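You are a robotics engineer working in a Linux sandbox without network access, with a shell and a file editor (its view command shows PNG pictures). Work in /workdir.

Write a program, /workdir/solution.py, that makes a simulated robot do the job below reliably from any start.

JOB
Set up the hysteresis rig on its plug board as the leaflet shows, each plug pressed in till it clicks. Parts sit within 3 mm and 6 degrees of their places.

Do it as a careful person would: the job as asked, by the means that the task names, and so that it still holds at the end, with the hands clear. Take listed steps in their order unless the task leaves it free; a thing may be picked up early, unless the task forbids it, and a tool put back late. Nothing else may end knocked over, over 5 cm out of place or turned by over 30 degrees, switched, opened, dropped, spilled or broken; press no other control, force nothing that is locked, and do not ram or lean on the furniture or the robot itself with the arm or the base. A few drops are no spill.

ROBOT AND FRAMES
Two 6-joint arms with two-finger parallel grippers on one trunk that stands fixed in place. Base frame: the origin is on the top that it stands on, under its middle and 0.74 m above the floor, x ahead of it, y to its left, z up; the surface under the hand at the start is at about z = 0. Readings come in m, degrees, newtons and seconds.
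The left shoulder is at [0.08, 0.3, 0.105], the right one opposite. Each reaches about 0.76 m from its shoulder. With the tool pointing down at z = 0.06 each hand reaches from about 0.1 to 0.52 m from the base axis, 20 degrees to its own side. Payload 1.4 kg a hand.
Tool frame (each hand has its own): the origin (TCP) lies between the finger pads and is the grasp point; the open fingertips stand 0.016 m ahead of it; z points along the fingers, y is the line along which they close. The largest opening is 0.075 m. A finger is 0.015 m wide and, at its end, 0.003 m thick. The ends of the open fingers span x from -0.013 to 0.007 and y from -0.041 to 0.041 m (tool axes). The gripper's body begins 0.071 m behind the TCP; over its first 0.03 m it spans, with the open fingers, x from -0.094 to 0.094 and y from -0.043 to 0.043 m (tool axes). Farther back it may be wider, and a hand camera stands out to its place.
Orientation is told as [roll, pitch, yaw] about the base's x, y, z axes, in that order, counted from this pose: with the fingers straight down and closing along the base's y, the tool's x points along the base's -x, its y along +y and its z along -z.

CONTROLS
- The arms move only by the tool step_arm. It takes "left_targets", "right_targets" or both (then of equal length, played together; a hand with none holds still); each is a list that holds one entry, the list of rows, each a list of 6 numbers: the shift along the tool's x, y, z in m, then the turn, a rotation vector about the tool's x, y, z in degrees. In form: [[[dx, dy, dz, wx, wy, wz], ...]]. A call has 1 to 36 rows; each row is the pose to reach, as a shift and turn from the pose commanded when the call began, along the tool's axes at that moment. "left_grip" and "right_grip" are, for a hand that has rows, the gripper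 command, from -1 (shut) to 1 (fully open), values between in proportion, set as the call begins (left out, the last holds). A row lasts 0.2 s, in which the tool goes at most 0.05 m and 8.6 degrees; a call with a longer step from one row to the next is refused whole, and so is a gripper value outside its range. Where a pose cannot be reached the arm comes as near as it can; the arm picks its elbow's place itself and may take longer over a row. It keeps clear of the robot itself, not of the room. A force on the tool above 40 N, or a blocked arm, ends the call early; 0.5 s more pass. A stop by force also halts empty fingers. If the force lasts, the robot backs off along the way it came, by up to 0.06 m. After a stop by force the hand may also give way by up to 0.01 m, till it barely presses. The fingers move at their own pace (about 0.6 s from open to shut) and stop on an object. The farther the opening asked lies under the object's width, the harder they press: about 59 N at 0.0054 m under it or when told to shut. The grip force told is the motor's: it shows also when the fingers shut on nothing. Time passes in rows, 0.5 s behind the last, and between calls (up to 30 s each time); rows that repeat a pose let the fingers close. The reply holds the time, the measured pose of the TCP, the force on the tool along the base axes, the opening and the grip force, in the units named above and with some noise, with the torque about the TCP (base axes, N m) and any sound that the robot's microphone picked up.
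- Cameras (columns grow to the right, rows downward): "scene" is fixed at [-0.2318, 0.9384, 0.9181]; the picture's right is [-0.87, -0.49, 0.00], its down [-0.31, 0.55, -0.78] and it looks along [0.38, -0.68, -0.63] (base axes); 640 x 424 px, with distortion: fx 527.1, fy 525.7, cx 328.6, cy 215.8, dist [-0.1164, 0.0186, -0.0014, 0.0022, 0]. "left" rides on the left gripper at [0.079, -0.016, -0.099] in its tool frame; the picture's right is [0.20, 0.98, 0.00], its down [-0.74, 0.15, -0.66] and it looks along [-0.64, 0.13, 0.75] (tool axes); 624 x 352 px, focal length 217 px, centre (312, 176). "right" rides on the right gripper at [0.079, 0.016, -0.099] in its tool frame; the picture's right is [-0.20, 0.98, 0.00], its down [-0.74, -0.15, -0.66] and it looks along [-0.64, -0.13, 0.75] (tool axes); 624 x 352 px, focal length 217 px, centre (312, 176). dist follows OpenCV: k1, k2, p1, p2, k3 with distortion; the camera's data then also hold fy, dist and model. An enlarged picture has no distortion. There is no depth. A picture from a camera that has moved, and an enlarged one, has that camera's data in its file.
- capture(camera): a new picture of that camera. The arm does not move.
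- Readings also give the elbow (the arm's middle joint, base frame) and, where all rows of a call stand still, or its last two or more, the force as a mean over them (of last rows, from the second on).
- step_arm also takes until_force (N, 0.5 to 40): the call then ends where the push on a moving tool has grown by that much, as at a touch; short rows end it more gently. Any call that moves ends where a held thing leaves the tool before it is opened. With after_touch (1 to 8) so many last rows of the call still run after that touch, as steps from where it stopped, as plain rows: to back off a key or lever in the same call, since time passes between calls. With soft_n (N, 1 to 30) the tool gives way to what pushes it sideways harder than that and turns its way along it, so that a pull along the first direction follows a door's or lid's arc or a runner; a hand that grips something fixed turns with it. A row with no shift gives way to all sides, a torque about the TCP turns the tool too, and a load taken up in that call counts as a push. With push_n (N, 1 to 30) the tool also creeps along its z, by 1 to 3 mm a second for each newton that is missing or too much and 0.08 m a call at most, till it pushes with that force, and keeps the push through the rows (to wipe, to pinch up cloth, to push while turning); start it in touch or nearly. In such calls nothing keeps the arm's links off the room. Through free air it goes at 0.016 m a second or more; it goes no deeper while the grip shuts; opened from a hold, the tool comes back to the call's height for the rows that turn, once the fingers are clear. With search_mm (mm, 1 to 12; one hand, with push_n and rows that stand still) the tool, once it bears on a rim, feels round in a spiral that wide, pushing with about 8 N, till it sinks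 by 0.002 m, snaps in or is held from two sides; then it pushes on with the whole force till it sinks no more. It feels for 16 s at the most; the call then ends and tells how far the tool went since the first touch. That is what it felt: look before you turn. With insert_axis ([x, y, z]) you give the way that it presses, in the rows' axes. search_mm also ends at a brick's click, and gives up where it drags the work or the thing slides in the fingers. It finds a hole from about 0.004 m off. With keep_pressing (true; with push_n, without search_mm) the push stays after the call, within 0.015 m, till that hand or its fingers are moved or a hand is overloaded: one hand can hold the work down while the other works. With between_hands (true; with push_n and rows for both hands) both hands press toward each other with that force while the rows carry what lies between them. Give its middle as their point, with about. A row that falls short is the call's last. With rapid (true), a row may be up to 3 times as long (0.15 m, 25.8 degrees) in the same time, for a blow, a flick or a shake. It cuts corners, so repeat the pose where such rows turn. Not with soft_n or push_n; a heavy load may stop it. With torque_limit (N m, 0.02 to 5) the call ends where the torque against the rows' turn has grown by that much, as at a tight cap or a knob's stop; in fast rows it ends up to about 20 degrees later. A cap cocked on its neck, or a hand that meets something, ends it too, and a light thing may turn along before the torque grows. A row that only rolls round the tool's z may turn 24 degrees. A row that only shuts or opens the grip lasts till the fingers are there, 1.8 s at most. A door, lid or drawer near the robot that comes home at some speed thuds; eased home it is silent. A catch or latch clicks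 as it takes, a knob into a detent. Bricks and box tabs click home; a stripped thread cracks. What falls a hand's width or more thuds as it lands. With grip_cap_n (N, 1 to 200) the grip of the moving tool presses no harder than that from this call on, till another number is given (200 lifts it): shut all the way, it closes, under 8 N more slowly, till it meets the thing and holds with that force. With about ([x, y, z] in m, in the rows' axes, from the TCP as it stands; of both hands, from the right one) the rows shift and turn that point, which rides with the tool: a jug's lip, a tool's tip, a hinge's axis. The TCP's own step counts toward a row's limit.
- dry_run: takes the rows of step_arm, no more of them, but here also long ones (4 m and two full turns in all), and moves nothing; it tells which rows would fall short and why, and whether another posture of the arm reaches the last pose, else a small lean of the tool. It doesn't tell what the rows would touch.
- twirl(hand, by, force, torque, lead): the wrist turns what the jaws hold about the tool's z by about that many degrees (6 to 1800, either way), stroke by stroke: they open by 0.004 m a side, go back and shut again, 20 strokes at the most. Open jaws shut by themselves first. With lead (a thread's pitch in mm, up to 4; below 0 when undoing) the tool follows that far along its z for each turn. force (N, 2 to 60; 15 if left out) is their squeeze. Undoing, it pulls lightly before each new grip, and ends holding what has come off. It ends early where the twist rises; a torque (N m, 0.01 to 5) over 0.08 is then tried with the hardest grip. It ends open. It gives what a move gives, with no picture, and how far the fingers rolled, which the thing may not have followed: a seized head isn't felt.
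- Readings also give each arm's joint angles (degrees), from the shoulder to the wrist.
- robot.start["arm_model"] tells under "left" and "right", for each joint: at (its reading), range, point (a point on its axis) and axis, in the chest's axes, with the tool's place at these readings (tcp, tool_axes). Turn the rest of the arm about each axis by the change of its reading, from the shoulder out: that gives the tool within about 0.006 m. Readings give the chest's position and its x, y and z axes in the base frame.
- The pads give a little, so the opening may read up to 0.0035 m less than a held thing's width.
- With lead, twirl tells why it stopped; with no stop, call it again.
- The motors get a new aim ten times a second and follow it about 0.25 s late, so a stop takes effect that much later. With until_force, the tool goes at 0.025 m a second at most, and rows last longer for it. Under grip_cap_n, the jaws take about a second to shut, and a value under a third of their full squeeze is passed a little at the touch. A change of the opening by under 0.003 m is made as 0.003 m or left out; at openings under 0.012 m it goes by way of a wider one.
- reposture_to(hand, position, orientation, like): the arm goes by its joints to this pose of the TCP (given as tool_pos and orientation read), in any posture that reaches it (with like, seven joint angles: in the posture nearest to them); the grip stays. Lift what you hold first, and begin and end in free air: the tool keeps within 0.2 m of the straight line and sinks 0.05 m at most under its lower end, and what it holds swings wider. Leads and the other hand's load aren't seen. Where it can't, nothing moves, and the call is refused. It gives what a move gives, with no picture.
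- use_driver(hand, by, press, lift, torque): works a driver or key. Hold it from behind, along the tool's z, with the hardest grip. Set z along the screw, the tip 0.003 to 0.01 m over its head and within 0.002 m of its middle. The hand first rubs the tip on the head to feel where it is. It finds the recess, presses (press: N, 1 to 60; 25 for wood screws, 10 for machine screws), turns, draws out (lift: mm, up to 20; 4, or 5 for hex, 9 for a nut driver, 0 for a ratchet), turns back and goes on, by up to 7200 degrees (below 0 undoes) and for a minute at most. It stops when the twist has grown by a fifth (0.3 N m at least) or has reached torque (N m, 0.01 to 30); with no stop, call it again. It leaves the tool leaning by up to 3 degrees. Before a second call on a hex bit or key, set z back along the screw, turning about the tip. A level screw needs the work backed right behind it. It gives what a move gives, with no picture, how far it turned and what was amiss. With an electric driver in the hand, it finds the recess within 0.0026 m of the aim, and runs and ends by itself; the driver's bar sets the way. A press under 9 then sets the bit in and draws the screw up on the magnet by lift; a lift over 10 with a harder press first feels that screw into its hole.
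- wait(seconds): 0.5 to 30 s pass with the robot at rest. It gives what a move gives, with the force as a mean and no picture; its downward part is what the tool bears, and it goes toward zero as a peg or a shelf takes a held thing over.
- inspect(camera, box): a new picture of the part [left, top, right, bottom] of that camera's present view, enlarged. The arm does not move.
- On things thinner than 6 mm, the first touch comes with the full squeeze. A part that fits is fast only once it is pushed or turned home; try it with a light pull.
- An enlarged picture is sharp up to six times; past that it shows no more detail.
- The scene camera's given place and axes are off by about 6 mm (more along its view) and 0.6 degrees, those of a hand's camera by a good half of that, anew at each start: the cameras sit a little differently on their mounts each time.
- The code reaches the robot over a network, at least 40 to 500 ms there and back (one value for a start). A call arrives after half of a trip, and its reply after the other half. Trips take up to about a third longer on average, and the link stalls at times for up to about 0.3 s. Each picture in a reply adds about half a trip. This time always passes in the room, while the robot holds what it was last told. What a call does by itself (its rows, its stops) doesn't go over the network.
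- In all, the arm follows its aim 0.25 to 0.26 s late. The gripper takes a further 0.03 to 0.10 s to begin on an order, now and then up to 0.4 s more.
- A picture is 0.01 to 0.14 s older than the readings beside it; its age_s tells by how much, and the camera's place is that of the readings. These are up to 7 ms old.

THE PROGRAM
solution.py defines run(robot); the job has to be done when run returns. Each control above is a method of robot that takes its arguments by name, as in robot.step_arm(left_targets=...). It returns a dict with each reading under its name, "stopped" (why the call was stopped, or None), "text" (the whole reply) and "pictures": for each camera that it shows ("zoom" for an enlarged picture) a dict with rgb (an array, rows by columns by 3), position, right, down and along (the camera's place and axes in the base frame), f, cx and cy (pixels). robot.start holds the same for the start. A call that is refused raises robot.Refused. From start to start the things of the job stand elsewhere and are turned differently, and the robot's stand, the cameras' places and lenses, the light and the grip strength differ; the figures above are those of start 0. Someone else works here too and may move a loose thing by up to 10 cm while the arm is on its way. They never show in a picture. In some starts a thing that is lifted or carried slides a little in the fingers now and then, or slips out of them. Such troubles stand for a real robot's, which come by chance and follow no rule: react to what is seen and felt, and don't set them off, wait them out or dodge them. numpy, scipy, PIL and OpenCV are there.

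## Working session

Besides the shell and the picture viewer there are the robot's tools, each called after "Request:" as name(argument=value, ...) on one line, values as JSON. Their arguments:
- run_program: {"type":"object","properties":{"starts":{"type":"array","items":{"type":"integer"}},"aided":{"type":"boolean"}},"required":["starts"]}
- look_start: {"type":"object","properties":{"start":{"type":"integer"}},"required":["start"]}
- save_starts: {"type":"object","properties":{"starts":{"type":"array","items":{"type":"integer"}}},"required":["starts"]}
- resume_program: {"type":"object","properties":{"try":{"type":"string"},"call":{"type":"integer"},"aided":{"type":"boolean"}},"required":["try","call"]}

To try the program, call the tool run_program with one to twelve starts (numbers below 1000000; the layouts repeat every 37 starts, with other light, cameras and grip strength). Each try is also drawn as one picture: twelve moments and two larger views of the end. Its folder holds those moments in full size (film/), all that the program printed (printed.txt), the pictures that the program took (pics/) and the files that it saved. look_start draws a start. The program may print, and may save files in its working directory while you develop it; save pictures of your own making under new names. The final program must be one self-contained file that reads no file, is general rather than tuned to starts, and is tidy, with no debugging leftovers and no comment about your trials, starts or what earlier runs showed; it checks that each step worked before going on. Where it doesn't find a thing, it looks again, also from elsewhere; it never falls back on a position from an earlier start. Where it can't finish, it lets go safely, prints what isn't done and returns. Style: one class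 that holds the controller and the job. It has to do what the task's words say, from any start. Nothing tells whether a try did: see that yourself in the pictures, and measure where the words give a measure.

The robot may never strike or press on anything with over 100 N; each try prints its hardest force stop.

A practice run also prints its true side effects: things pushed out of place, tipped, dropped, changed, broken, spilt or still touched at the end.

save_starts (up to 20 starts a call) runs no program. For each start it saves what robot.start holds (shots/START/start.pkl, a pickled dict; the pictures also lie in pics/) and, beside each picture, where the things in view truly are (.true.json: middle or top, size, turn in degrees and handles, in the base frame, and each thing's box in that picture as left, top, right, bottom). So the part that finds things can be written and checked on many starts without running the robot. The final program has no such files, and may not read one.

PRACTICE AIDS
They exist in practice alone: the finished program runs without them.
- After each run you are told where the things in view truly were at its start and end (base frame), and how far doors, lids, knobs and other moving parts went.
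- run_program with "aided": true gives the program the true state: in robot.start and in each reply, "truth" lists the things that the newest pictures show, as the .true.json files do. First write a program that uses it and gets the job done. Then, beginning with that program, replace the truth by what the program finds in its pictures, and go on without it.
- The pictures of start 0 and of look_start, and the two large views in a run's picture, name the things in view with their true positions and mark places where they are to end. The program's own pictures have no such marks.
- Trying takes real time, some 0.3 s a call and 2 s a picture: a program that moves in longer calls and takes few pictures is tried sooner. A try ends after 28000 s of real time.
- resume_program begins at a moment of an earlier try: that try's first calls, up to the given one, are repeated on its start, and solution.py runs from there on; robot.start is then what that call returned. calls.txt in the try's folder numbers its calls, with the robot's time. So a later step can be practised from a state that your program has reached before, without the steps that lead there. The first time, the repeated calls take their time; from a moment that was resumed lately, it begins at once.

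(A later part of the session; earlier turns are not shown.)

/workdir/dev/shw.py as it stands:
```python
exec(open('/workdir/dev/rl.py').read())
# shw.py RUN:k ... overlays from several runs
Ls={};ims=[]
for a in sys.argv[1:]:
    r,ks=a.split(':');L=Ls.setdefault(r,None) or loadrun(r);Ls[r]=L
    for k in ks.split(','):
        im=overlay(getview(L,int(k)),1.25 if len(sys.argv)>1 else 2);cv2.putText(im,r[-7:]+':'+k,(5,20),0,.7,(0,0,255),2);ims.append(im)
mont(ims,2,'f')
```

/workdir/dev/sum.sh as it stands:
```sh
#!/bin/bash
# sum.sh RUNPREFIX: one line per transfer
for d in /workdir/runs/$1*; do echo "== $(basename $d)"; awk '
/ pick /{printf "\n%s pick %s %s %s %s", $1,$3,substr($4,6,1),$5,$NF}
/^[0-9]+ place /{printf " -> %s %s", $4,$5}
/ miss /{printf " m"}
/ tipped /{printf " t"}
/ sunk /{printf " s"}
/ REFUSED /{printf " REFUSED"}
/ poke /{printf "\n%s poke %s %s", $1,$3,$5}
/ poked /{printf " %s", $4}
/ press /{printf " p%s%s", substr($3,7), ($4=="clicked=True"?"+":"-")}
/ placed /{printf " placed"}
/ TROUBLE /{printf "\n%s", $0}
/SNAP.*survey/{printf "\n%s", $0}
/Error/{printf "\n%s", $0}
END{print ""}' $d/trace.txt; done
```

View /workdir/runs/042_start50/film.png

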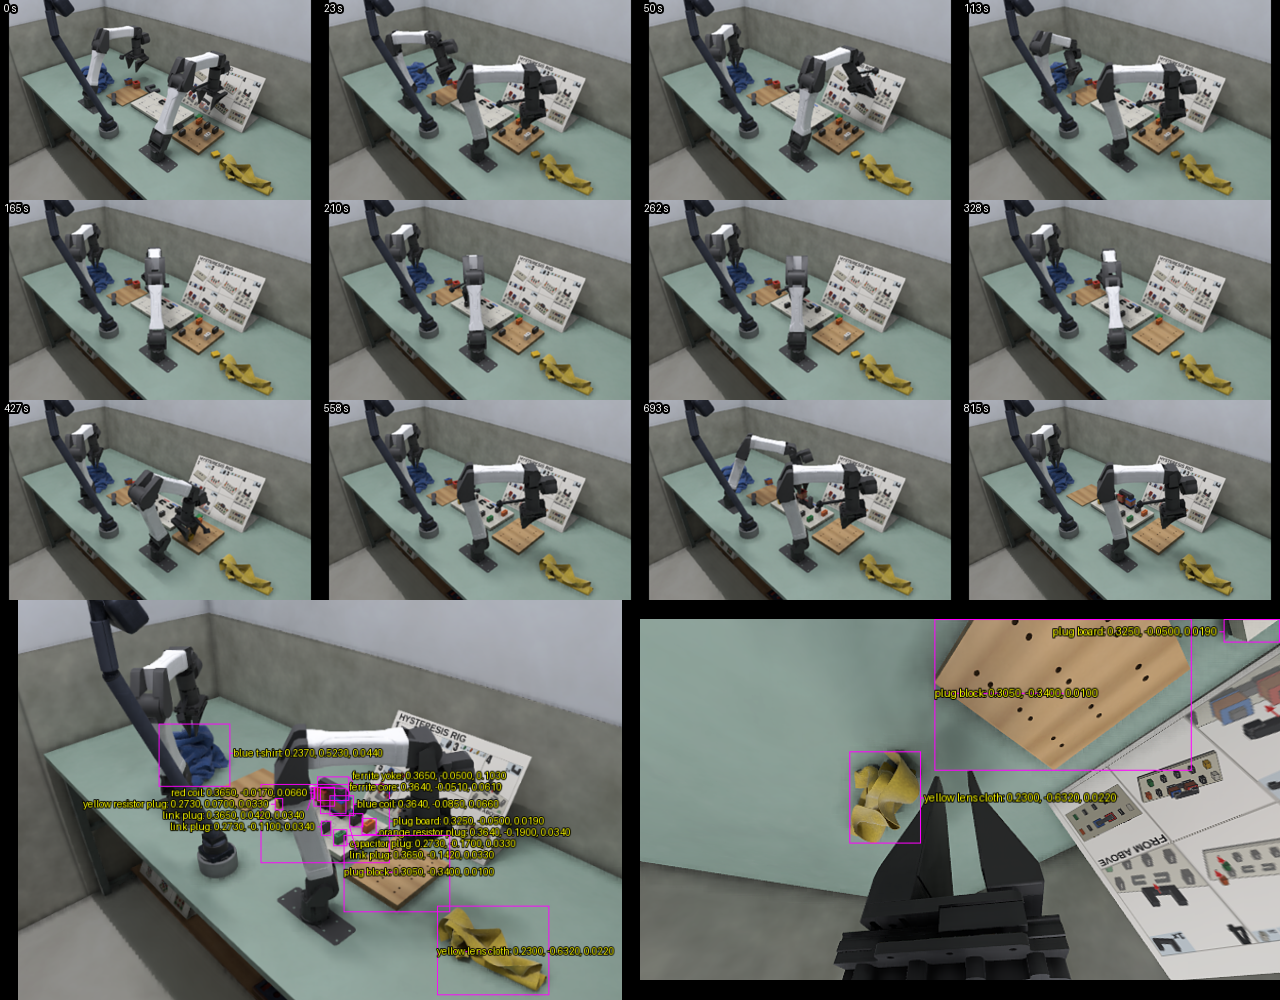

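```bash
cd /workdir; bash dev/sum.sh 042_start41; bash dev/sum.sh 042_start51;  bash dev/sum.sh 042_start58; ls data; ls runs | head -30
```

```text
== 042_start41

0 SNAP 0 survey
84 pick link l cost=2.44 on=None -> cost=1.07 on=board p16+ placed
146 pick link r cost=2.35 on=None
153 TROUBLE the link plug is not where it was 
153 SNAP 101 survey
235 pick link r cost=2.37 on=block -> cost=1.03 on=board p20+ placed
286 pick link r cost=2.32 on=block -> cost=1.01 on=board p20+ placed
321 pick link r cost=2.32 on=block -> cost=1.01 on=board m m m m p16+ placed
376 pick link r cost=8.2 on=None -> cost=4.59 on=block placed
417 pick link r cost=2.3 on=block -> cost=1 on=board m p20+ placed
455 pick white r cost=8.55 on=None -> cost=7.25 on=block
492 TROUBLE the fuse plug is not where it was 
492 SNAP 339 survey
576 pick white l cost=5.33 on=block -> cost=2.14 on=board m m m m p32- placed
667 poke white tool=[410 p20+ height=-0.926
686 pick yellow r cost=9.51 on=None -> cost=6.83 on=None
718 pick yellow l cost=5.25 on=None -> cost=1.65 on=board p16+ placed
762 pick orange r cost=9.13 on=None -> cost=7.1 on=None
792 TROUBLE something is in the way of the orange resistor plug 
794 SNAP 531 survey -> cost=7.1 on=None
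913 pick orange r cost=5.6 on=None -> cost=1.99 on=board s p20+ placed
958 pick green r cost=2.3 on=block -> cost=1 on=board p16+ placed
987 pick core l cost=2.77 on=None -> cost=1.38 on=board t placed
1033 pick red l cost=4.01 on=None -> cost=6.19 on=board t placed
1088 pick blue l cost=3.91 on=None -> cost=6.17 on=board t t placed
1161 pick yoke l cost=3.14 on=None -> cost=1.73 on=board t placed
== 042_start51

0 SNAP 0 survey
84 pick link r cost=2.37 on=block -> cost=1.04 on=board m m p16+ placed
150 pick link r cost=2.3 on=block -> cost=1 on=board m m m p16+ placed
203 pick link r cost=2.32 on=block -> cost=1.01 on=board m p16+ placed
241 pick link r cost=11.8 on=None -> cost=9.93 on=None
278 pick link r cost=8.43 on=None -> cost=4.82 on=block placed
311 pick link r cost=2.3 on=block -> cost=1 on=board m m p16+ placed
355 poke link tool=[
360 TROUBLE the arm fell short 
361 SNAP 244 survey
443 pick link r cost=11.8 on=None -> cost=10.3 on=None
498 pick link r cost=8.42 on=None -> cost=4.82 on=block placed
529 pick link r cost=2.3 on=block -> cost=1 on=board m m p16+ placed
574 pick orange r cost=3.38 on=block -> cost=1.56 on=board m m m p16+ placed
627 pick green r cost=11.8 on=None -> cost=9.9 on=None
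664 pick green r cost=8.4 on=None -> cost=4.79 on=block s placed
704 pick green r cost=2.32 on=block -> cost=1.01 on=board m m m m m m m p24+ placed
787 pick white r cost=11.7 on=None -> cost=9.76 on=None
824 pick white r cost=8.26 on=None -> cost=4.65 on=block m m placed
873 pick white r cost=2.3 on=block -> cost=1 on=board m m m m p16+ placed
938 pick yellow r cost=11.7 on=None -> cost=9.77 on=None
979 pick yellow r cost=8.27 on=None -> cost=4.68 on=block m m m m placed
1045 pick yellow r cost=2.3 on=block -> cost=1 on=board m m m p32- placed
1100 pick core l cost=2.6 on=None -> cost=1 on=board t placed
1144 pick red r cost=4.5 on=None -> cost=3.4 on=board t placed
1197 pick blue l cost=4.29 on=None -> cost=2.17 on=board t placed
1250 pick yoke l cost=2.07 on=None -> cost=1.04 on=board t placed
== 042_start58

0 SNAP 0 survey
79 pick link l cost=2.37 on=block -> cost=1.03 on=board m m p12+ placed
147 pick link r cost=2.49 on=block -> cost=1.37 on=board p16+ placed
184 pick link r cost=2.32 on=block -> cost=1.01 on=board m p16+ placed
220 pick link r cost=11.6 on=None -> cost=10.1 on=None
268 pick link r cost=8.22 on=None -> cost=4.6 on=block placed
303 pick link r cost=2.32 on=block -> cost=1.01 on=board s p16+ placed
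339 pick link r cost=12.7 on=None -> cost=9.7 on=None
374 pick link r cost=8.2 on=None -> cost=4.59 on=block placed
408 pick link r cost=2.3 on=block -> cost=1 on=board m p16+ placed
444 pick white r cost=5.67 on=block -> cost=4.37 on=block placed
472 pick white l cost=2.37 on=block -> cost=1.03 on=board p16+ placed
511 pick yellow l cost=13.8 on=None
511 TROUBLE there is no free way 
511 SNAP 327 survey
596 pick yellow r cost=13.8 on=None -> cost=10.5 on=None
644 pick yellow l cost=7.95 on=None -> cost=1.48 on=board m p12+ placed
692 pick orange r cost=2.3 on=block -> cost=1 on=board m m m p36- placed
744 pick green r cost=2.3 on=block -> cost=1 on=board m p16+ placed
777 pick core l cost=2.6 on=None -> cost=1.35 on=board t placed
819 pick red l cost=5.01 on=None -> cost=2.2 on=board t placed
871 pick blue l cost=3.95 on=None -> cost=2.14 on=board t placed
925 pick yoke l cost=3.23 on=None -> cost=1.52 on=board t placed
cal0.pkl
cal1.pkl
cal10.pkl
cal11.pkl
cal13.pkl
cal15.pkl
cal18.pkl
cal2.pkl
cal3.pkl
cal4.pkl
cal9.pkl
col.pkl
fac11.pkl
sg0.pkl
sg1.pkl
sg10.pkl
sg13.pkl
sg15.pkl
sg18.pkl
sg2.pkl
sg3.pkl
sg4.pkl
sg9.pkl
state1.py
th0.pkl
th1.pkl
th10.pkl
th13.pkl
th15.pkl
th18.pkl
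th2.pkl
th3.pkl
th4.pkl
th9.pkl
002_start1
003_start1
004_start11
005_start11
006_start11
007_start11
008_start3
010_start0
010_start1
010_start10
010_start13
010_start15
010_start18
010_start2
010_start3
010_start4
010_start9
011_start1
012_start1
013_start1
014_start1
014_start2
015_start1
015_start2
016_start11
016_start12
016_start14
016_start3
016_start5
016_start6
```

```bash
cd /workdir; awk '$1>=470 && $1<=494' runs/042_start41/trace.txt | cut -c1-260 | grep -v "move" | head -50; echo; awk '$1>=775 && $1<=796' runs/042_start41/trace.txt | cut -c1-260 | head -40
```

```text
471   pict 157 r [-0.6  0.1 -0.3  0.2  0.3 -0. ]
471  fit 157 held(-0.06) white 0.61 n57 c1.00 [ 0.1 -0.2  0.2  0.2 -0.3 -0.2]
471 place white cost=7.25 on=block goal=False pose=[ 274 -196   20] z[0. 0. 1.] x[-0. -1.  0.] tool=[ 274 -196   44] z[ 0.  0. -1.] x[-0. -1. -0.]
471 SNAP 327 insert
479   pict 158 r [-0.4  0.1  1.3  0.3 -0.1 -0.2]
479  fit 158 held(-0.04) white 0.68 n55 c1.00 [-0.2 -0.1  0.2 -0.8  0.2 -0.1]
479  fit 158  block 0.59 n63 c1.00 [-0.6  1.  -0.4  0.1  0.  -0.1]
482   pict 159 r [ 0.5 -0.5  1.  -0.  -0.1  0.1]
482  fit 159 held(-0.01) white 0.65 n63 c1.00 [-0.3 -0.1  0.1 -0.6  0.1 -0.1]
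482  fit 159  block 0.58 n43 c1.00 [ 0.8 -1.5  0.   0.8 -0.1 -0.3]
482 line up distance=2.84 angle=1.38
484   pict 160 r [ 0.5 -0.4  1.5  0.1 -0.1  0.3]
484  fit 160 held(-0.06) white 0.69 n57 c1.00 [-0.3 -0.1  0.1 -0.3  0.2 -0.2]
484  fit 160  block 0.59 n40 c1.00 [ 0.2 -0.7  0.7  0.8 -0.2 -0.3]
484 line up distance=0.612 angle=0.351
488 feel height=7 lag=0.998
492   pict 161 r [-0.   0.1 -0.4  0.2 -0.1 -0.1]
492  fit 161  block 0.64 n77 c1.00 [-0.2  0.7 -0.4  0.1 -0.  -0. ]
492  fit 161  white 0.25 n65 c1.00 [ 0.3 -0.5 -0.1  0.   0.1 -0. ]
492 TROUBLE the fuse plug is not where it was 
492 SNAP 339 survey

776   move r 3  [-0.9  0.   0.9  0.3 -0.   0.7] F [-0.7 -0.8  0.7] w50.0  
776   pict 240 r [-0.4  0.3  1.1  0.3  0.   0.4]
776  fit 240  orange 0.83 n43 c0.94 [-0.4 -0.4  0.2  0.2  0.1  0. ]
777   move r 2  [ 0.1 -0.7  0.6  0.2 -0.2  0.4] F [0.4 0.  1.9] w50.0  
779   move r 4 T [-0.  -0.3  0.9  0.2  0.2  0.1] F [-2.4 -0.6  0.6] w50.0  
779   pict 241 r [0.  0.2 1.5 0.3 0.3 0.1]
779  fit 241  orange 0.81 n41 c1.00 [ 0.2 -0.1 -0.7  1.5  0.4  0.1]
781   move r 1 T [ 0.6 -0.2  0.2  0.   0.1 -0.1] F [0.  0.1 0.1] w35.4  
782   move r 4  [-0.2  0.6 -2.7  0.   0.1  0. ] F [ 0.4 -0.6 -1.8] w35.4  
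782   pict 242 r [ 0.3  0.7 -1.3  0.1  0.2  0. ]
782  fit 242 held(0.06) orange 0.51 n62 c0.93 [-0.8  0.8  0.9  0.4 -0.1  0.3]
782 place orange cost=7.1 on=None goal=False pose=[265 120   9] z[-1.  0.  0.] x[-0.  0. -1.] tool=[249 121  24] z[ 0.  0. -1.] x[ 1. -0.  0.]
788   move r 18  [-0.3  1.1  0.8  0.1  0.1 -0. ] F [-1.7 -5.2 -1.3] w35.3  
788   pict 243 r [-0.4  1.1  1.4  0.3  0.2 -0.1]
788  fit 243 held(-0.01) orange 0.65 n57 c1.00 [-0.1 -0.6  0.  -0.2 -0.1 -0.2]
790   move r 4  [ 0.8 -1.2 12.4  0.1 -1.3 -0.4] F [-5.7 -1.5 19.4] w35.3  
792   move r 4 T [ 0.3 -1.1  7.1 -0.2 -1.3 -0.4] F [-7.  -1.7 17.4] w35.0  
792 TROUBLE something is in the way of the orange resistor plug 
792   move r 1 T [ 0.3 -1.1  7.1 -0.2 -1.3 -0.4] F [-5.8 -2.3 17.8] w35.0  
794   move r 4  [ 1.9  1.4 -4.  -0.1 -0.1 -0.1] F [-1.4 -1.2 -0.1] w35.0  
794 SNAP 531 survey
```

```bash
cd /workdir; awk '$1>=352 && $1<=362' runs/042_start51/trace.txt | cut -c1-300 | head -30; echo; awk '$1>=1085 && $1<=1101' runs/042_start51/trace.txt | cut -c1-260 | head -40; echo;  awk '$1>=725 && $1<=745' runs/042_start58/trace.txt | cut -c1-260 | head -40
```

```text
353   move r 1 T [ 1.1 -0.5  1.2 -0.1 -0.3  0.2] F [-1.   0.1 -0.5] w32.0  
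355   move r 5  [-0.1  0.9 -1.8 -0.  -0.   0.2] F [-0.2  0.2 -1.6] w32.0  
355 placed link on=board goal=True clicked=True miss=[-0.  0.  0.  0.  0. -0.]
355 SNAP 240 transfer
355 poke link hand=right tool=[ 143 -347   34] z[ 0.  0. -1.] x[-0.9 -0.5 -0. ]
358   move r 14  [ 0.4  0.2 -2.6  0.4 -0.3 -0.2] F [ 1.9 -0.6  0.7] w19.2  
358   pict 98 r [-0.3  0.7 -1.7  0.1 -0.2 -0.1]
358  fit 98  link 0.66 n89 c0.68 [ 0.1  0.5  0.2  0.1  0.3 -0.6]
360   move r 4  [-0.4  1.4 10.2  0.2 -0.2  0.3] F [-0.2 -0.3  1.2] w0.0  right hand out of reach, approached as far as the arm can: row 3 (row 3: the arm would meet the robot's body; short by 0.009 m and 0.0 degrees)
360 TROUBLE the arm fell short 
361   move r 3  [-0.6  0.5 -0.5 -0.   0.1 -0.3] F [ 0.6  1.2 -1.1] w0.0  
361 SNAP 244 survey

1085   move r 3 T [ 0.8  1.1 -1.2 -0.  -0.4  0.2] F [-0.3 -2.2 -0.9] w17.0  
1086   move r 5 T [ 1.3  0.3 -1.5 -0.3 -0.2  0.2] F [-0.2  3.6 -0.1] w17.0  
1088   move r 4 T [ 0.8 -0.1  1.7 -0.2 -0.1  0.2] F [0.8 2.4 4.8] w17.0  
1088 feel height=7 lag=1.69
1089   move r 3 T [ 0.2 -1.7  5.8 -0.8 -0.1  0.1] F [ 0.1 -0.4 14.5] w17.0  
1090   move r 2 T [-0.4 -2.5  5.2 -0.8 -0.2  0.2] F [-0.2  1.3 15.3] w17.0  
1091   move r 2 T [-0.6 -3.4  7.2 -1.  -0.2  0.2] F [ 0.7  0.1 19.5] w17.0  
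1092   move r 2 T [-0.6 -5.7  8.7 -1.2 -0.1  0.2] F [ 0.2  2.5 23. ] w17.0  
1094   move r 2 T [-1.1 -7.4  9.6 -1.5 -0.   0.2] F [ 0.2  0.5 26.7] w17.0  
1095   move r 2 T [-1.  -8.4 10.8 -1.9 -0.   0.2] F [ 0.2  0.1 27.8] w17.0  
1096   move r 2 T [-1.2 -9.7 11.5 -1.7 -0.1  0.2] F [ 1.4  3.  31.6] w17.0  
1096 press depth=32 clicked=False force=[ 1.4  3.  31.6] off=[-0.6 -1.9 -4.6 -0.6  0.1  0.3]
1097   move r 3 T [ 0.4  0.3  1.2  0.1 -0.1  0.3] F [0.2 1.8 6.8] w17.0  heard: snap
1098   move r 1 T [ 0.6  0.3  1.6  0.1 -0.2  0.3] F [0.  1.  0.5] w32.0  
1100   move r 5  [-0.1  0.3 -3.  -0.1 -0.1  0.2] F [ 0.7 -1.5 -2. ] w32.0  
1100 placed yellow on=board goal=True clicked=True miss=[-0.  0.  0.  0.  0.  0.]
1100 SNAP 714 transfer
1100 pick core hand=left cost=2.6 tool=[379 277  33] z[ 0.  0. -1.] x[-0.6  0.8  0. ] width=0.02 gap=0.007 on=None

726   move r 4 T [0.4 0.7 6.6 0.2 0.  0.1] F [ 0.3 -0.5 11.2] w17.2  
726 feel height=7 lag=6.6
727   move r 3 T [-0.6  3.2 10.2  1.5  0.2  0. ] F [ 3.   0.3 20.6] w17.2  
727   pict 201 r [-0.8  3.1 10.5  1.5  0.2  0.1]
727  fit 201 held(0.00) orange 0.73 n40 c1.00 [-0.   0.2  0.1  0.2  0.2  0.1]
727  fit 201  board 0.70 n58 c1.00 [-0.3 -0.1 -2.1 -0.3  0.3  0. ]
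727 miss aimed=[-0.1  1.1  0.1] at=[-0.3  0.1  0. ] off=[ 1.3 -0.  -0.7]
728   move r 3 T [ 0.7  2.1  0.2  0.2 -0.1  0.2] F [-1.8 -2.2 -1.5] w17.2  
730   move r 5 T [ 1.7 -0.2  0.5 -0.3 -0.2  0.2] F [0.  0.2 0.1] w17.2  
732   move r 4 T [-0.   1.1  1.5 -0.  -0.2  0. ] F [3.7 2.6 4.4] w17.2  
732 feel height=7 lag=1.49
733   move r 3 T [-0.1  2.4  7.3  0.9 -0.  -0.2] F [ 1.3  1.2 12.2] w17.2  
734   move r 2 T [-1.   4.   7.5  1.6  0.  -0.2] F [ 2.1  1.2 13.4] w17.2  
735   move r 2 T [-0.9  5.2  8.8  2.1  0.3 -0.2] F [-0.7 -0.6 17.6] w17.2  
736   move r 2 T [-2.   7.1 11.1  2.7  0.6 -0.1] F [ 0.1 -0.1 20.9] w17.2  
737   move r 2 T [-3.6  7.3 12.   2.9  0.8 -0.1] F [ 3.2  2.8 26.7] w17.2  
738   move r 2 T [-3.4  8.5 14.3  3.5  0.9 -0.2] F [ 3.5  3.3 29.2] w17.2  
739   move r 2 T [-4.1  9.9 14.6  3.8  1.3 -0.2] F [ 2.5  1.8 28.8] w17.2  
740   move r 2 T [-5.  11.6 16.2  4.1  1.5 -0.2] F [ 2.4  0.4 31.4] w17.2  
740 press depth=36 clicked=False force=[ 2.4  0.4 31.4] off=[-2.2 -2.2 -7.1 -0.8  0.9 -0.1]
742   move r 4 T [ 0.8 -0.1  1.3  0.3  0.2 -0.3] F [-3.8 -2.8  0.2] w17.2  heard: snap
742   move r 1 T [ 1.6  0.2  1.1  0.6  0.1 -0.3] F [-0.5  0.5  1.1] w32.0  
744   move r 5  [ 1.   1.  -2.1  0.1  0.1  0. ] F [ 0.6 -0.5 -1.5] w32.0  
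744 placed orange on=board goal=True clicked=True miss=[-0.  0.  0.  0.  0. -0.]
744 SNAP 488 transfer
744 pick green hand=right cost=2.3 tool=[ 240 -144   44] z[ 0. -0. -1.] x[-1.  0. -0.] width=0.018 gap=0.007 on=block
```

```bash
cd /workdir; export OMP_NUM_THREADS=1; python dev/shw.py 042_start41:161,243; grep -n "def on_free_ground" -A22 src/f_plan.py; grep -n "slab\|board" runs/042_start41/trace.txt | grep -v fit | head
```

```text
243:def on_free_ground(kind, heights, poses):
244-    """Those of the poses that have flat, free ground under and round them, set down on it."""
245-    shape = SHAPES[kind]
246-    around = shape.middle + np.mgrid[-1:1:7j, -1:1:7j, -1:1:7j].reshape(3, -1).T * (shape.half + 8 * MM)
247-    poses = np.array([pose for pose in poses if np.ptp(heights_at(heights, carry(pose, around))) < 0.1 * MM]).reshape(-1, 4, 4)
248-    ground = heights_at(heights, carry(poses, shape.middle[None]))[:, 0]
249-    poses[:, 2, 3] += ground - carry(poses, shape.outline)[..., 2].min(1)
250-    return list(poses[np.isin((ground / MM).round(), (0, TRAY_TOP, BOARD_TOP))])
251-
252-
253-def costs_to_go(costs, places):
254-    """The least cost of the transfers to a goal: once a part has come to each place, and once it is held in each grasp."""
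255-    extra = np.array([place.extra for place in places])
256-    arrived = np.where([place.goal is not None for place in places], 0, np.inf)
257-    for _ in range(4):
258-        arrived = np.minimum(arrived, extra + (costs + (costs + arrived[:, None]).min(0)).min(1))
259-    return arrived, (costs + arrived[:, None]).min(0)
260-
261-
262-# ---------------------------------------------------------------- feeling for a seat
263-
264-GIVE = np.array([0.16, 0.16, 0.16, 4.5, 4.5, 4.5])  # How far each joint yields, in degrees for a newton metre.
265-FLEX = 0.17 * MM  # How far the links bend for a newton, unseen by the readings.
41:124 place link cost=1.07 on=board goal=True pose=[408 133  26] z[0. 0. 1.] x[-0.  1.  0.] tool=[408 138  53] z[-0.  -0.4 -0.9] x[-0.  -0.9  0.4]
62:146 placed link on=board goal=True clicked=True miss=[ 0.  0.  0.  0.  0. -0.]
148:265 place link cost=1.03 on=board goal=True pose=[317 100  26] z[0. 0. 1.] x[0. 1. 0.] tool=[317  98  51] z[ 0.   0.3 -1. ] x[-0.  -1.  -0.3]
170:286 placed link on=board goal=True clicked=True miss=[ 0.  0.  0.  0.  0. -0.]
190:299 place link cost=1.01 on=board goal=True pose=[409 -52  26] z[0. 0. 1.] x[0. 1. 0.] tool=[409 -55  51] z[ 0.   0.1 -1. ] x[-0.  -1.  -0.1]
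217:321 placed link on=board goal=True clicked=True miss=[0. 0. 0. 0. 0. 0.]
237:333 place link cost=1.01 on=board goal=True pose=[318  40  26] z[0. 0. 1.] x[0. 1. 0.] tool=[316  40  51] z[ 0.2 -0.  -1. ] x[-1.   0.  -0.2]
294:376 placed link on=board goal=True clicked=True miss=[0. 0. 0. 0. 0. 0.]
361:430 place link cost=1 on=board goal=True pose=[317 -21  26] z[0. 0. 1.] x[0. 1. 0.] tool=[316 -21  52] z[ 0.  0. -1.] x[-1.  0. -0.]
392:455 placed link on=board goal=True clicked=True miss=[ 0. -0.  0.  0.  0. -0.]
```

View /workdir/viz/f.png

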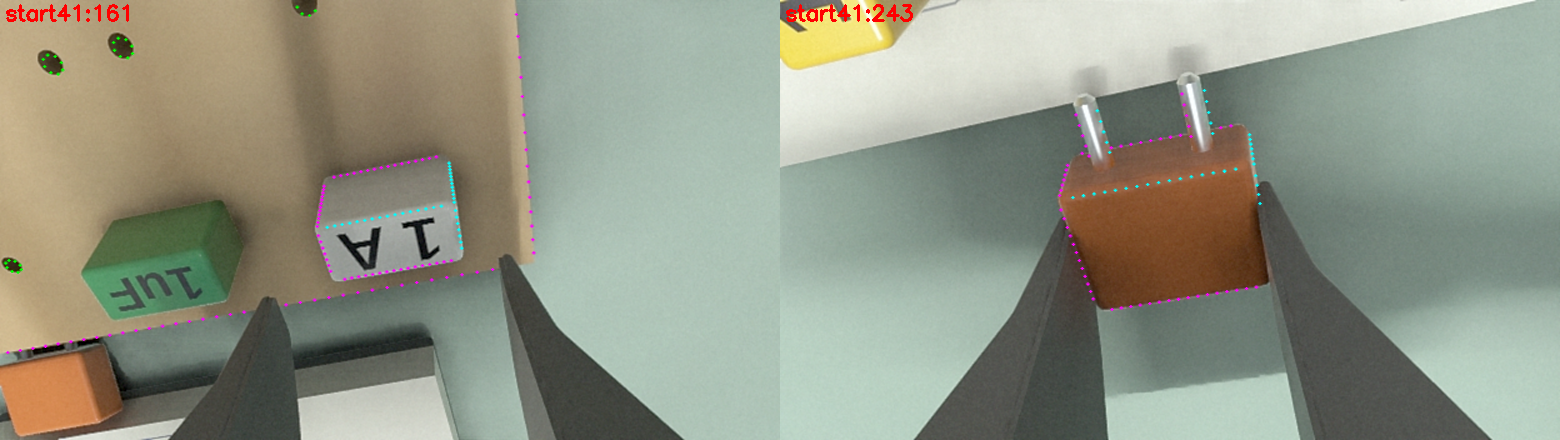

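```bash
cd /workdir; sed -n 1,213p src/b_shapes.py
```

```text
# ---------------------------------------------------------------- shapes

TABLE_COLOUR = np.array([0.86, 1.0, 0.945])
# Tones are redness, yellowness and brightness, once the camera's colour cast is taken out.
PALETTE = {"table": [(-0.14, -0.02, 0.78), (-0.14, -0.02, 0.55), (-0.15, 0, 0.36)],
           "white": [(0, 0.01, 1), (0, 0, 0.75), (0.01, 0.02, 0.56), (0.07, 0.13, 0.55)],
           "dark": [(-0.01, -0.03, 0.15), (-0.03, -0.06, 0.38), (0.1, 0.2, 0.16), (-0.09, 0, 0.2), (0.04, 0.08, 0.27)],
           "wood": [(0.12, 0.26, 0.92), (0.17, 0.36, 0.85), (0.17, 0.36, 0.6), (0.16, 0.33, 0.4)],
           "yellow": [(0.1, 0.6, 0.85), (0.14, 0.9, 0.8), (0.2, 1.3, 0.6), (0.12, 0.8, 0.45), (0.22, 1.1, 0.45)],
           "orange": [(0.45, 0.55, 0.9), (0.58, 0.8, 0.85), (0.67, 1, 0.6), (0.56, 0.75, 0.5), (0.38, 0.53, 0.5),
                      (0.42, 0.5, 0.25)],
           "green": [(-0.4, 0.05, 0.7), (-0.65, 0.1, 0.5), (-0.45, 0.27, 0.3), (-0.4, 0.1, 0.35)],
           "red": [(0.6, 0.28, 0.85), (0.85, 0.47, 0.75), (1, 0.6, 0.55), (0.72, 0.42, 0.4)],
           "blue": [(-0.22, -0.45, 0.8), (-0.4, -0.75, 0.75), (-0.3, -0.6, 0.35)]}
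LABEL = {name: index for index, name in enumerate([*PALETTE, "unseen", "metal", "paper"])}
CORNERS = np.array(list(itertools.product((-1, 1), repeat=3)), float)
OUTLINE, CREASE, DARK_INSIDE, DARK_LINE = range(4)


def convex(points):
    """A convex solid as its corners and outward planes."""
    points = np.array(points, float)
    return Record(corners=points, planes=np.unique(ConvexHull(points).equations.round(6), axis=0))


def placed(solids, pose):
    back = inverse(pose)
    return [Record(corners=carry(pose, s.corners), planes=s.planes @ back) for s in solids]


def clearance(points, solids):
    """How far each point lies outside of the nearest solid (a lower bound, negative inside)."""
    result = np.full(points.shape[:-1], 1.0)
    low, high = points.reshape(-1, 3).min(0) - 0.03, points.reshape(-1, 3).max(0) + 0.03
    for solid in solids:
        a, b = solid.corners.min(0), solid.corners.max(0)
        if (a > high).any() or (b < low).any():
            continue
        near = ((points > a - 0.03) & (points < b + 0.03)).all(-1)
        result[near] = np.minimum(result[near], (points[near] @ solid.planes[:, :3].T + solid.planes[:, 3]).max(-1))
    return result


def hidden(eye, points, solids, margin=0.0, short=0.0):
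    """Which points cannot be seen from the eye; the solids grow by margin and the sight lines stop short."""
    result = np.zeros(len(points), bool)
    rays = points - eye
    length = np.linalg.norm(rays, axis=1)
    rays = rays / length[:, None]
    for solid in solids:
        middle = solid.corners.mean(0)
        radius = np.linalg.norm(solid.corners - middle, axis=1).max() + 2 * max(margin, 0)
        along = rays @ (middle - eye)
        near = np.flatnonzero(((middle - eye) @ (middle - eye) - along ** 2 < radius ** 2)
                              & (along - radius < length) & ~result)
        if len(near):
            height = solid.planes[:, :3] @ eye + solid.planes[:, 3] - margin
            slope = rays[near] @ solid.planes[:, :3].T + 1e-12
            enter = np.where(slope < 0, -height / slope, 0.004).max(1)
            leave = np.where(slope > 0, -height / slope, 9).min(1)
            result[near] = enter < np.minimum(leave, length[near] - short)
    return result


def stroke(path, kind, step=4.0):
    """Marks along a printed line or colour border; the dark side of a border is on the left."""
    marks = []
    for a, b in zip(np.array(path[:-1], float), np.array(path[1:], float)):
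        count = max(1, round(np.linalg.norm(b - a) / step))
        marks += [np.r_[(a + (b - a) * (i + 0.5) / count) * MM, unit(b - a), kind] for i in range(count)]
    return marks


def dot(x, y, z, radius):
    return [np.r_[np.array([x + radius * np.cos(a), y + radius * np.sin(a), z]) * MM, -np.sin(a), np.cos(a), 0, DARK_INSIDE]
            for a in np.arange(8) * np.pi / 4]


def spread_out(points, count):
    """The indices of so many of the points, as far from one another as can be."""
    chosen, distance = [], np.full(len(points), 9.0)
    for _ in range(count):
        chosen.append(distance.argmax())
        distance = np.minimum(distance, np.linalg.norm(points - points[chosen[-1]], axis=1))
    return np.array(chosen)


def build(blocks, marks=(), step=2.5, probed_above=-99):
    """A shape from blocks (x0, x1, y0, y1, z0, z1, edge radius, colour) and marks printed on faces that look up."""
    spans = np.sort(np.array([b[:6] for b in blocks], float).reshape(-1, 3, 2), axis=2) * MM
    middles, halves = spans.mean(2), (spans[..., 1] - spans[..., 0]) / 2
    solids = [convex(m + h * CORNERS) for m, h in zip(middles, halves)]
    edges, colours = [], []
    for middle, half, block in zip(middles, halves, blocks):
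        radius = block[6] * MM
        for axis, s, t in itertools.product(range(3), (-1, 1), (-1, 1)):
            along, a, b = np.eye(3)[axis], s * np.eye(3)[(axis + 1) % 3], t * np.eye(3)[(axis + 2) % 3]
            length = 2 * (half[axis] - radius)
            count = round(length / (step * MM))
            for i in range(count):
                point = middle + (a + b) * half + along * length * ((i + 0.5) / count - 0.5)
                probes = point + 0.2 * MM * np.array([a - b, b - a, a + b])
                if (abs(probes[:, None] - middles) < halves).all(2).any():
                    continue
                edges.append(np.r_[point - (a + b) * radius, along, a, b, radius])
                colours.append(LABEL[block[7]])
    edges, colours = np.array(edges), np.array(colours)
    outward = edges[:, 6:9] + edges[:, 9:12]
    skin = edges[:, :3] + outward * edges[:, 12:]
    plain = colours == colours[0]
    probes = np.flatnonzero(plain & (skin[:, 2] > probed_above * MM))
    probes = probes[spread_out(skin[probes], 36)]
    return Record(solids=solids, edges=edges, colours=colours, marks=np.array(marks).reshape(-1, 7), skin=skin,
                  outline=np.concatenate([skin[spread_out(skin, 70)]] + [s.corners for s in solids]),
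                  inner=skin[probes] - outward[probes] * 1.5 * MM, outer=skin[probes] + outward[probes] * 3.5 * MM,
                  half=np.ptp(skin[plain], axis=0) / 2, middle=(skin[plain].min(0) + skin[plain].max(0)) / 2)


BOARD_TOP, BLOCK_TOP, TRAY_TOP = 26, 20, 8
SOCKETS = {"link": [(-92, 40), (92, 40), (-60, -52), (0, -52), (60, -52)],
           "white": [(-140, 40)], "yellow": [(-120, -52)], "orange": [(140, 40)], "green": [(120, -52)]}
COILS = {"red": -34, "blue": 34}
CRADLE_Y = 40
BLOCK_SOCKETS = list(itertools.product((-52, 0, 52), (-66, 0, 66)))


def board_shape():
    z = BOARD_TOP
    blocks = [(-165, 165, -95, 95, 10, z, 0, "white")]
    wires = [[(-116, -61.5), (-64, -61.5)], [(-56, -61.5), (-4, -61.5)], [(4, -42.5), (56, -42.5)], [(64, -61.5), (116, -61.5)]]
    marks = []
    for s in (-1, 1):
        blocks += [(s * 44.7, s * 49.5, 24.5, 55.5, z, 38, 0, "dark"), (s * 14, s * 44.7, 24.5, 29.3, z, 38, 0, "dark"),
                   (s * 14, s * 44.7, 50.7, 55.5, z, 38, 0, "dark")]
        wires += [[(s * x, y) for x, y in wire] for wire in (
            [(140, 54), (140, 72), (157, 72), (157, -15), (120, -15), (120, -38)], [(88, 49.5), (56, 49.5)],
            [(136, 30.5), (96, 30.5)], [(34, 18), (34, -5), (60, -5), (60, -38)])]
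    for wire in wires:
        marks += stroke([(x, y, z) for x, y in wire], DARK_LINE)
    for x, y in sum(SOCKETS.values(), []):
        marks += dot(x, y - 9.5, z, 2.1) + dot(x, y + 9.5, z, 2.1)
    return build(blocks, marks, step=5)


def block_shape():
    marks = [m for x, y in BLOCK_SOCKETS for d in (-9.5, 9.5) for m in dot(x, y + d, BLOCK_TOP, 2.3)]
    return build([(-85, 85, -105, 105, 0, BLOCK_TOP, 1, "wood")], marks, step=5)


def plug_shape(colour):
    pins = [(-2, 2, y - 2, y + 2, -14, 0, 1.9, "metal") for y in (-9.5, 9.5)]
    bar = [(-1.15, 1.15, -10.8, 10.8, 27.8, 28.05, 0, "white")] if colour == "dark" else []
    return build([(-8.87, 8.87, -17.9, 17.9, 0, 27.8, 2.3, colour)] + pins + bar, step=2)


def coil_shape(colour):
    blocks = []
    for z0, z1, outer, tint in ((-20, -16.6, 21.5, colour), (-16.6, 16.6, 20.3, "metal"), (16.6, 20, 21.5, colour)):
        for s in (-1, 1):
            blocks += [(-outer, outer, s * 10.6, s * outer, z0, z1, 0, tint), (s * 10.6, s * outer, -10.6, 10.6, z0, z1, 0, tint)]
    return build(blocks, probed_above=19)


def core_shape():
    return build([(-44, 44, -10, 10, 0, 20, 0.4, "dark")] + [(s * 24, s * 44, -10, 10, 20, 70, 0.4, "dark") for s in (-1, 1)])


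def yoke_shape():
    blocks = [(-44, 44, -10, 10, 0, 20, 0.4, "dark")]
    for s in (-1, 1):
        blocks += [(s * 44, s * 47.8, -13.8, 13.8, -7, 12, 0.7, "dark")]
        blocks += [(s * 26, s * 44, t * 10, t * 13.8, -7, 12, 0.7, "dark") for t in (-1, 1)]
    return build(blocks)


def leaflet_shape():
    lines = [[(x, -145, 0), (x, 118, 0)] for x in (-103, -2, 100)] + [[(-203, y, 0), (200, y, 0)] for y in (-13.5, 118.5)]
    marks = [mark for line in lines for mark in stroke(line, DARK_LINE, 12)]
    return build([(-212, 212, -152.5, 152.5, -4, 0, 0, "white")], marks, step=8)


SHAPES = {"board": board_shape(), "leaflet": leaflet_shape(), "block": block_shape(),
          "tray": build([(-85, 85, -105, 105, 0, TRAY_TOP, 2.8, "wood")], step=5),
          "link": plug_shape("dark"), "core": core_shape(), "yoke": yoke_shape(),
          **{colour: plug_shape(colour) for colour in ("white", "yellow", "orange", "green")},
          **{colour: coil_shape(colour) for colour in ("red", "blue")}}


def finger_solids(side):
    """A finger whose pad lies at y = 0, from its cross-sections (z, back edge, thickness)."""
    sections = ((16, -5, 3), (-14, -32, 8), (-38, -57, 17.5), (-53, -94, 23), (-69, -94, 25))
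    return [convex([np.array([x, side * y, z]) * MM for z, back, thick in pair for x in (back, 7) for y in (0, thick)])
            for pair in zip(sections, sections[1:])]


def cuboid(x0, x1, y0, y1, z0, z1):
    return convex(np.array(list(itertools.product((x0, x1), (y0, y1), (z0, z1)))) * MM)


# The trunk, and the foot and the base of each arm.
FIXTURES = [cuboid(-120, 45, -50, 50, 0, 400), *(cuboid(20, 100, y - 102, y + 102, 0, 20) for y in (-300, 300)),
            *(cuboid(15, 110, y - 50, y + 50, 0, 150) for y in (-300, 300))]
FINGERS = {side: finger_solids(side) for side in (-1, 1)}
PALM = [cuboid(-94, 7, -43, 43, -90, -60), cuboid(-94, -14, -29, 29, -195, -90)]
CAMERA_PLACE = {hand: np.array([79.05, -16.4 * s, -99.45]) * MM for hand, s in SIDE.items()}
CAMERA = {hand: [cuboid(68, 97, -16 * s - 14, -16 * s + 14, -123, -94)] for hand, s in SIDE.items()}
STALK = {hand: [cuboid(-14, 68, -8 * s - 12, -8 * s + 12, -124, -104)] for hand, s in SIDE.items()}


def gripper_solids(width):
    return placed(FINGERS[-1], shift(y=-width / 2)) + placed(FINGERS[1], shift(y=width / 2)) + PALM
```

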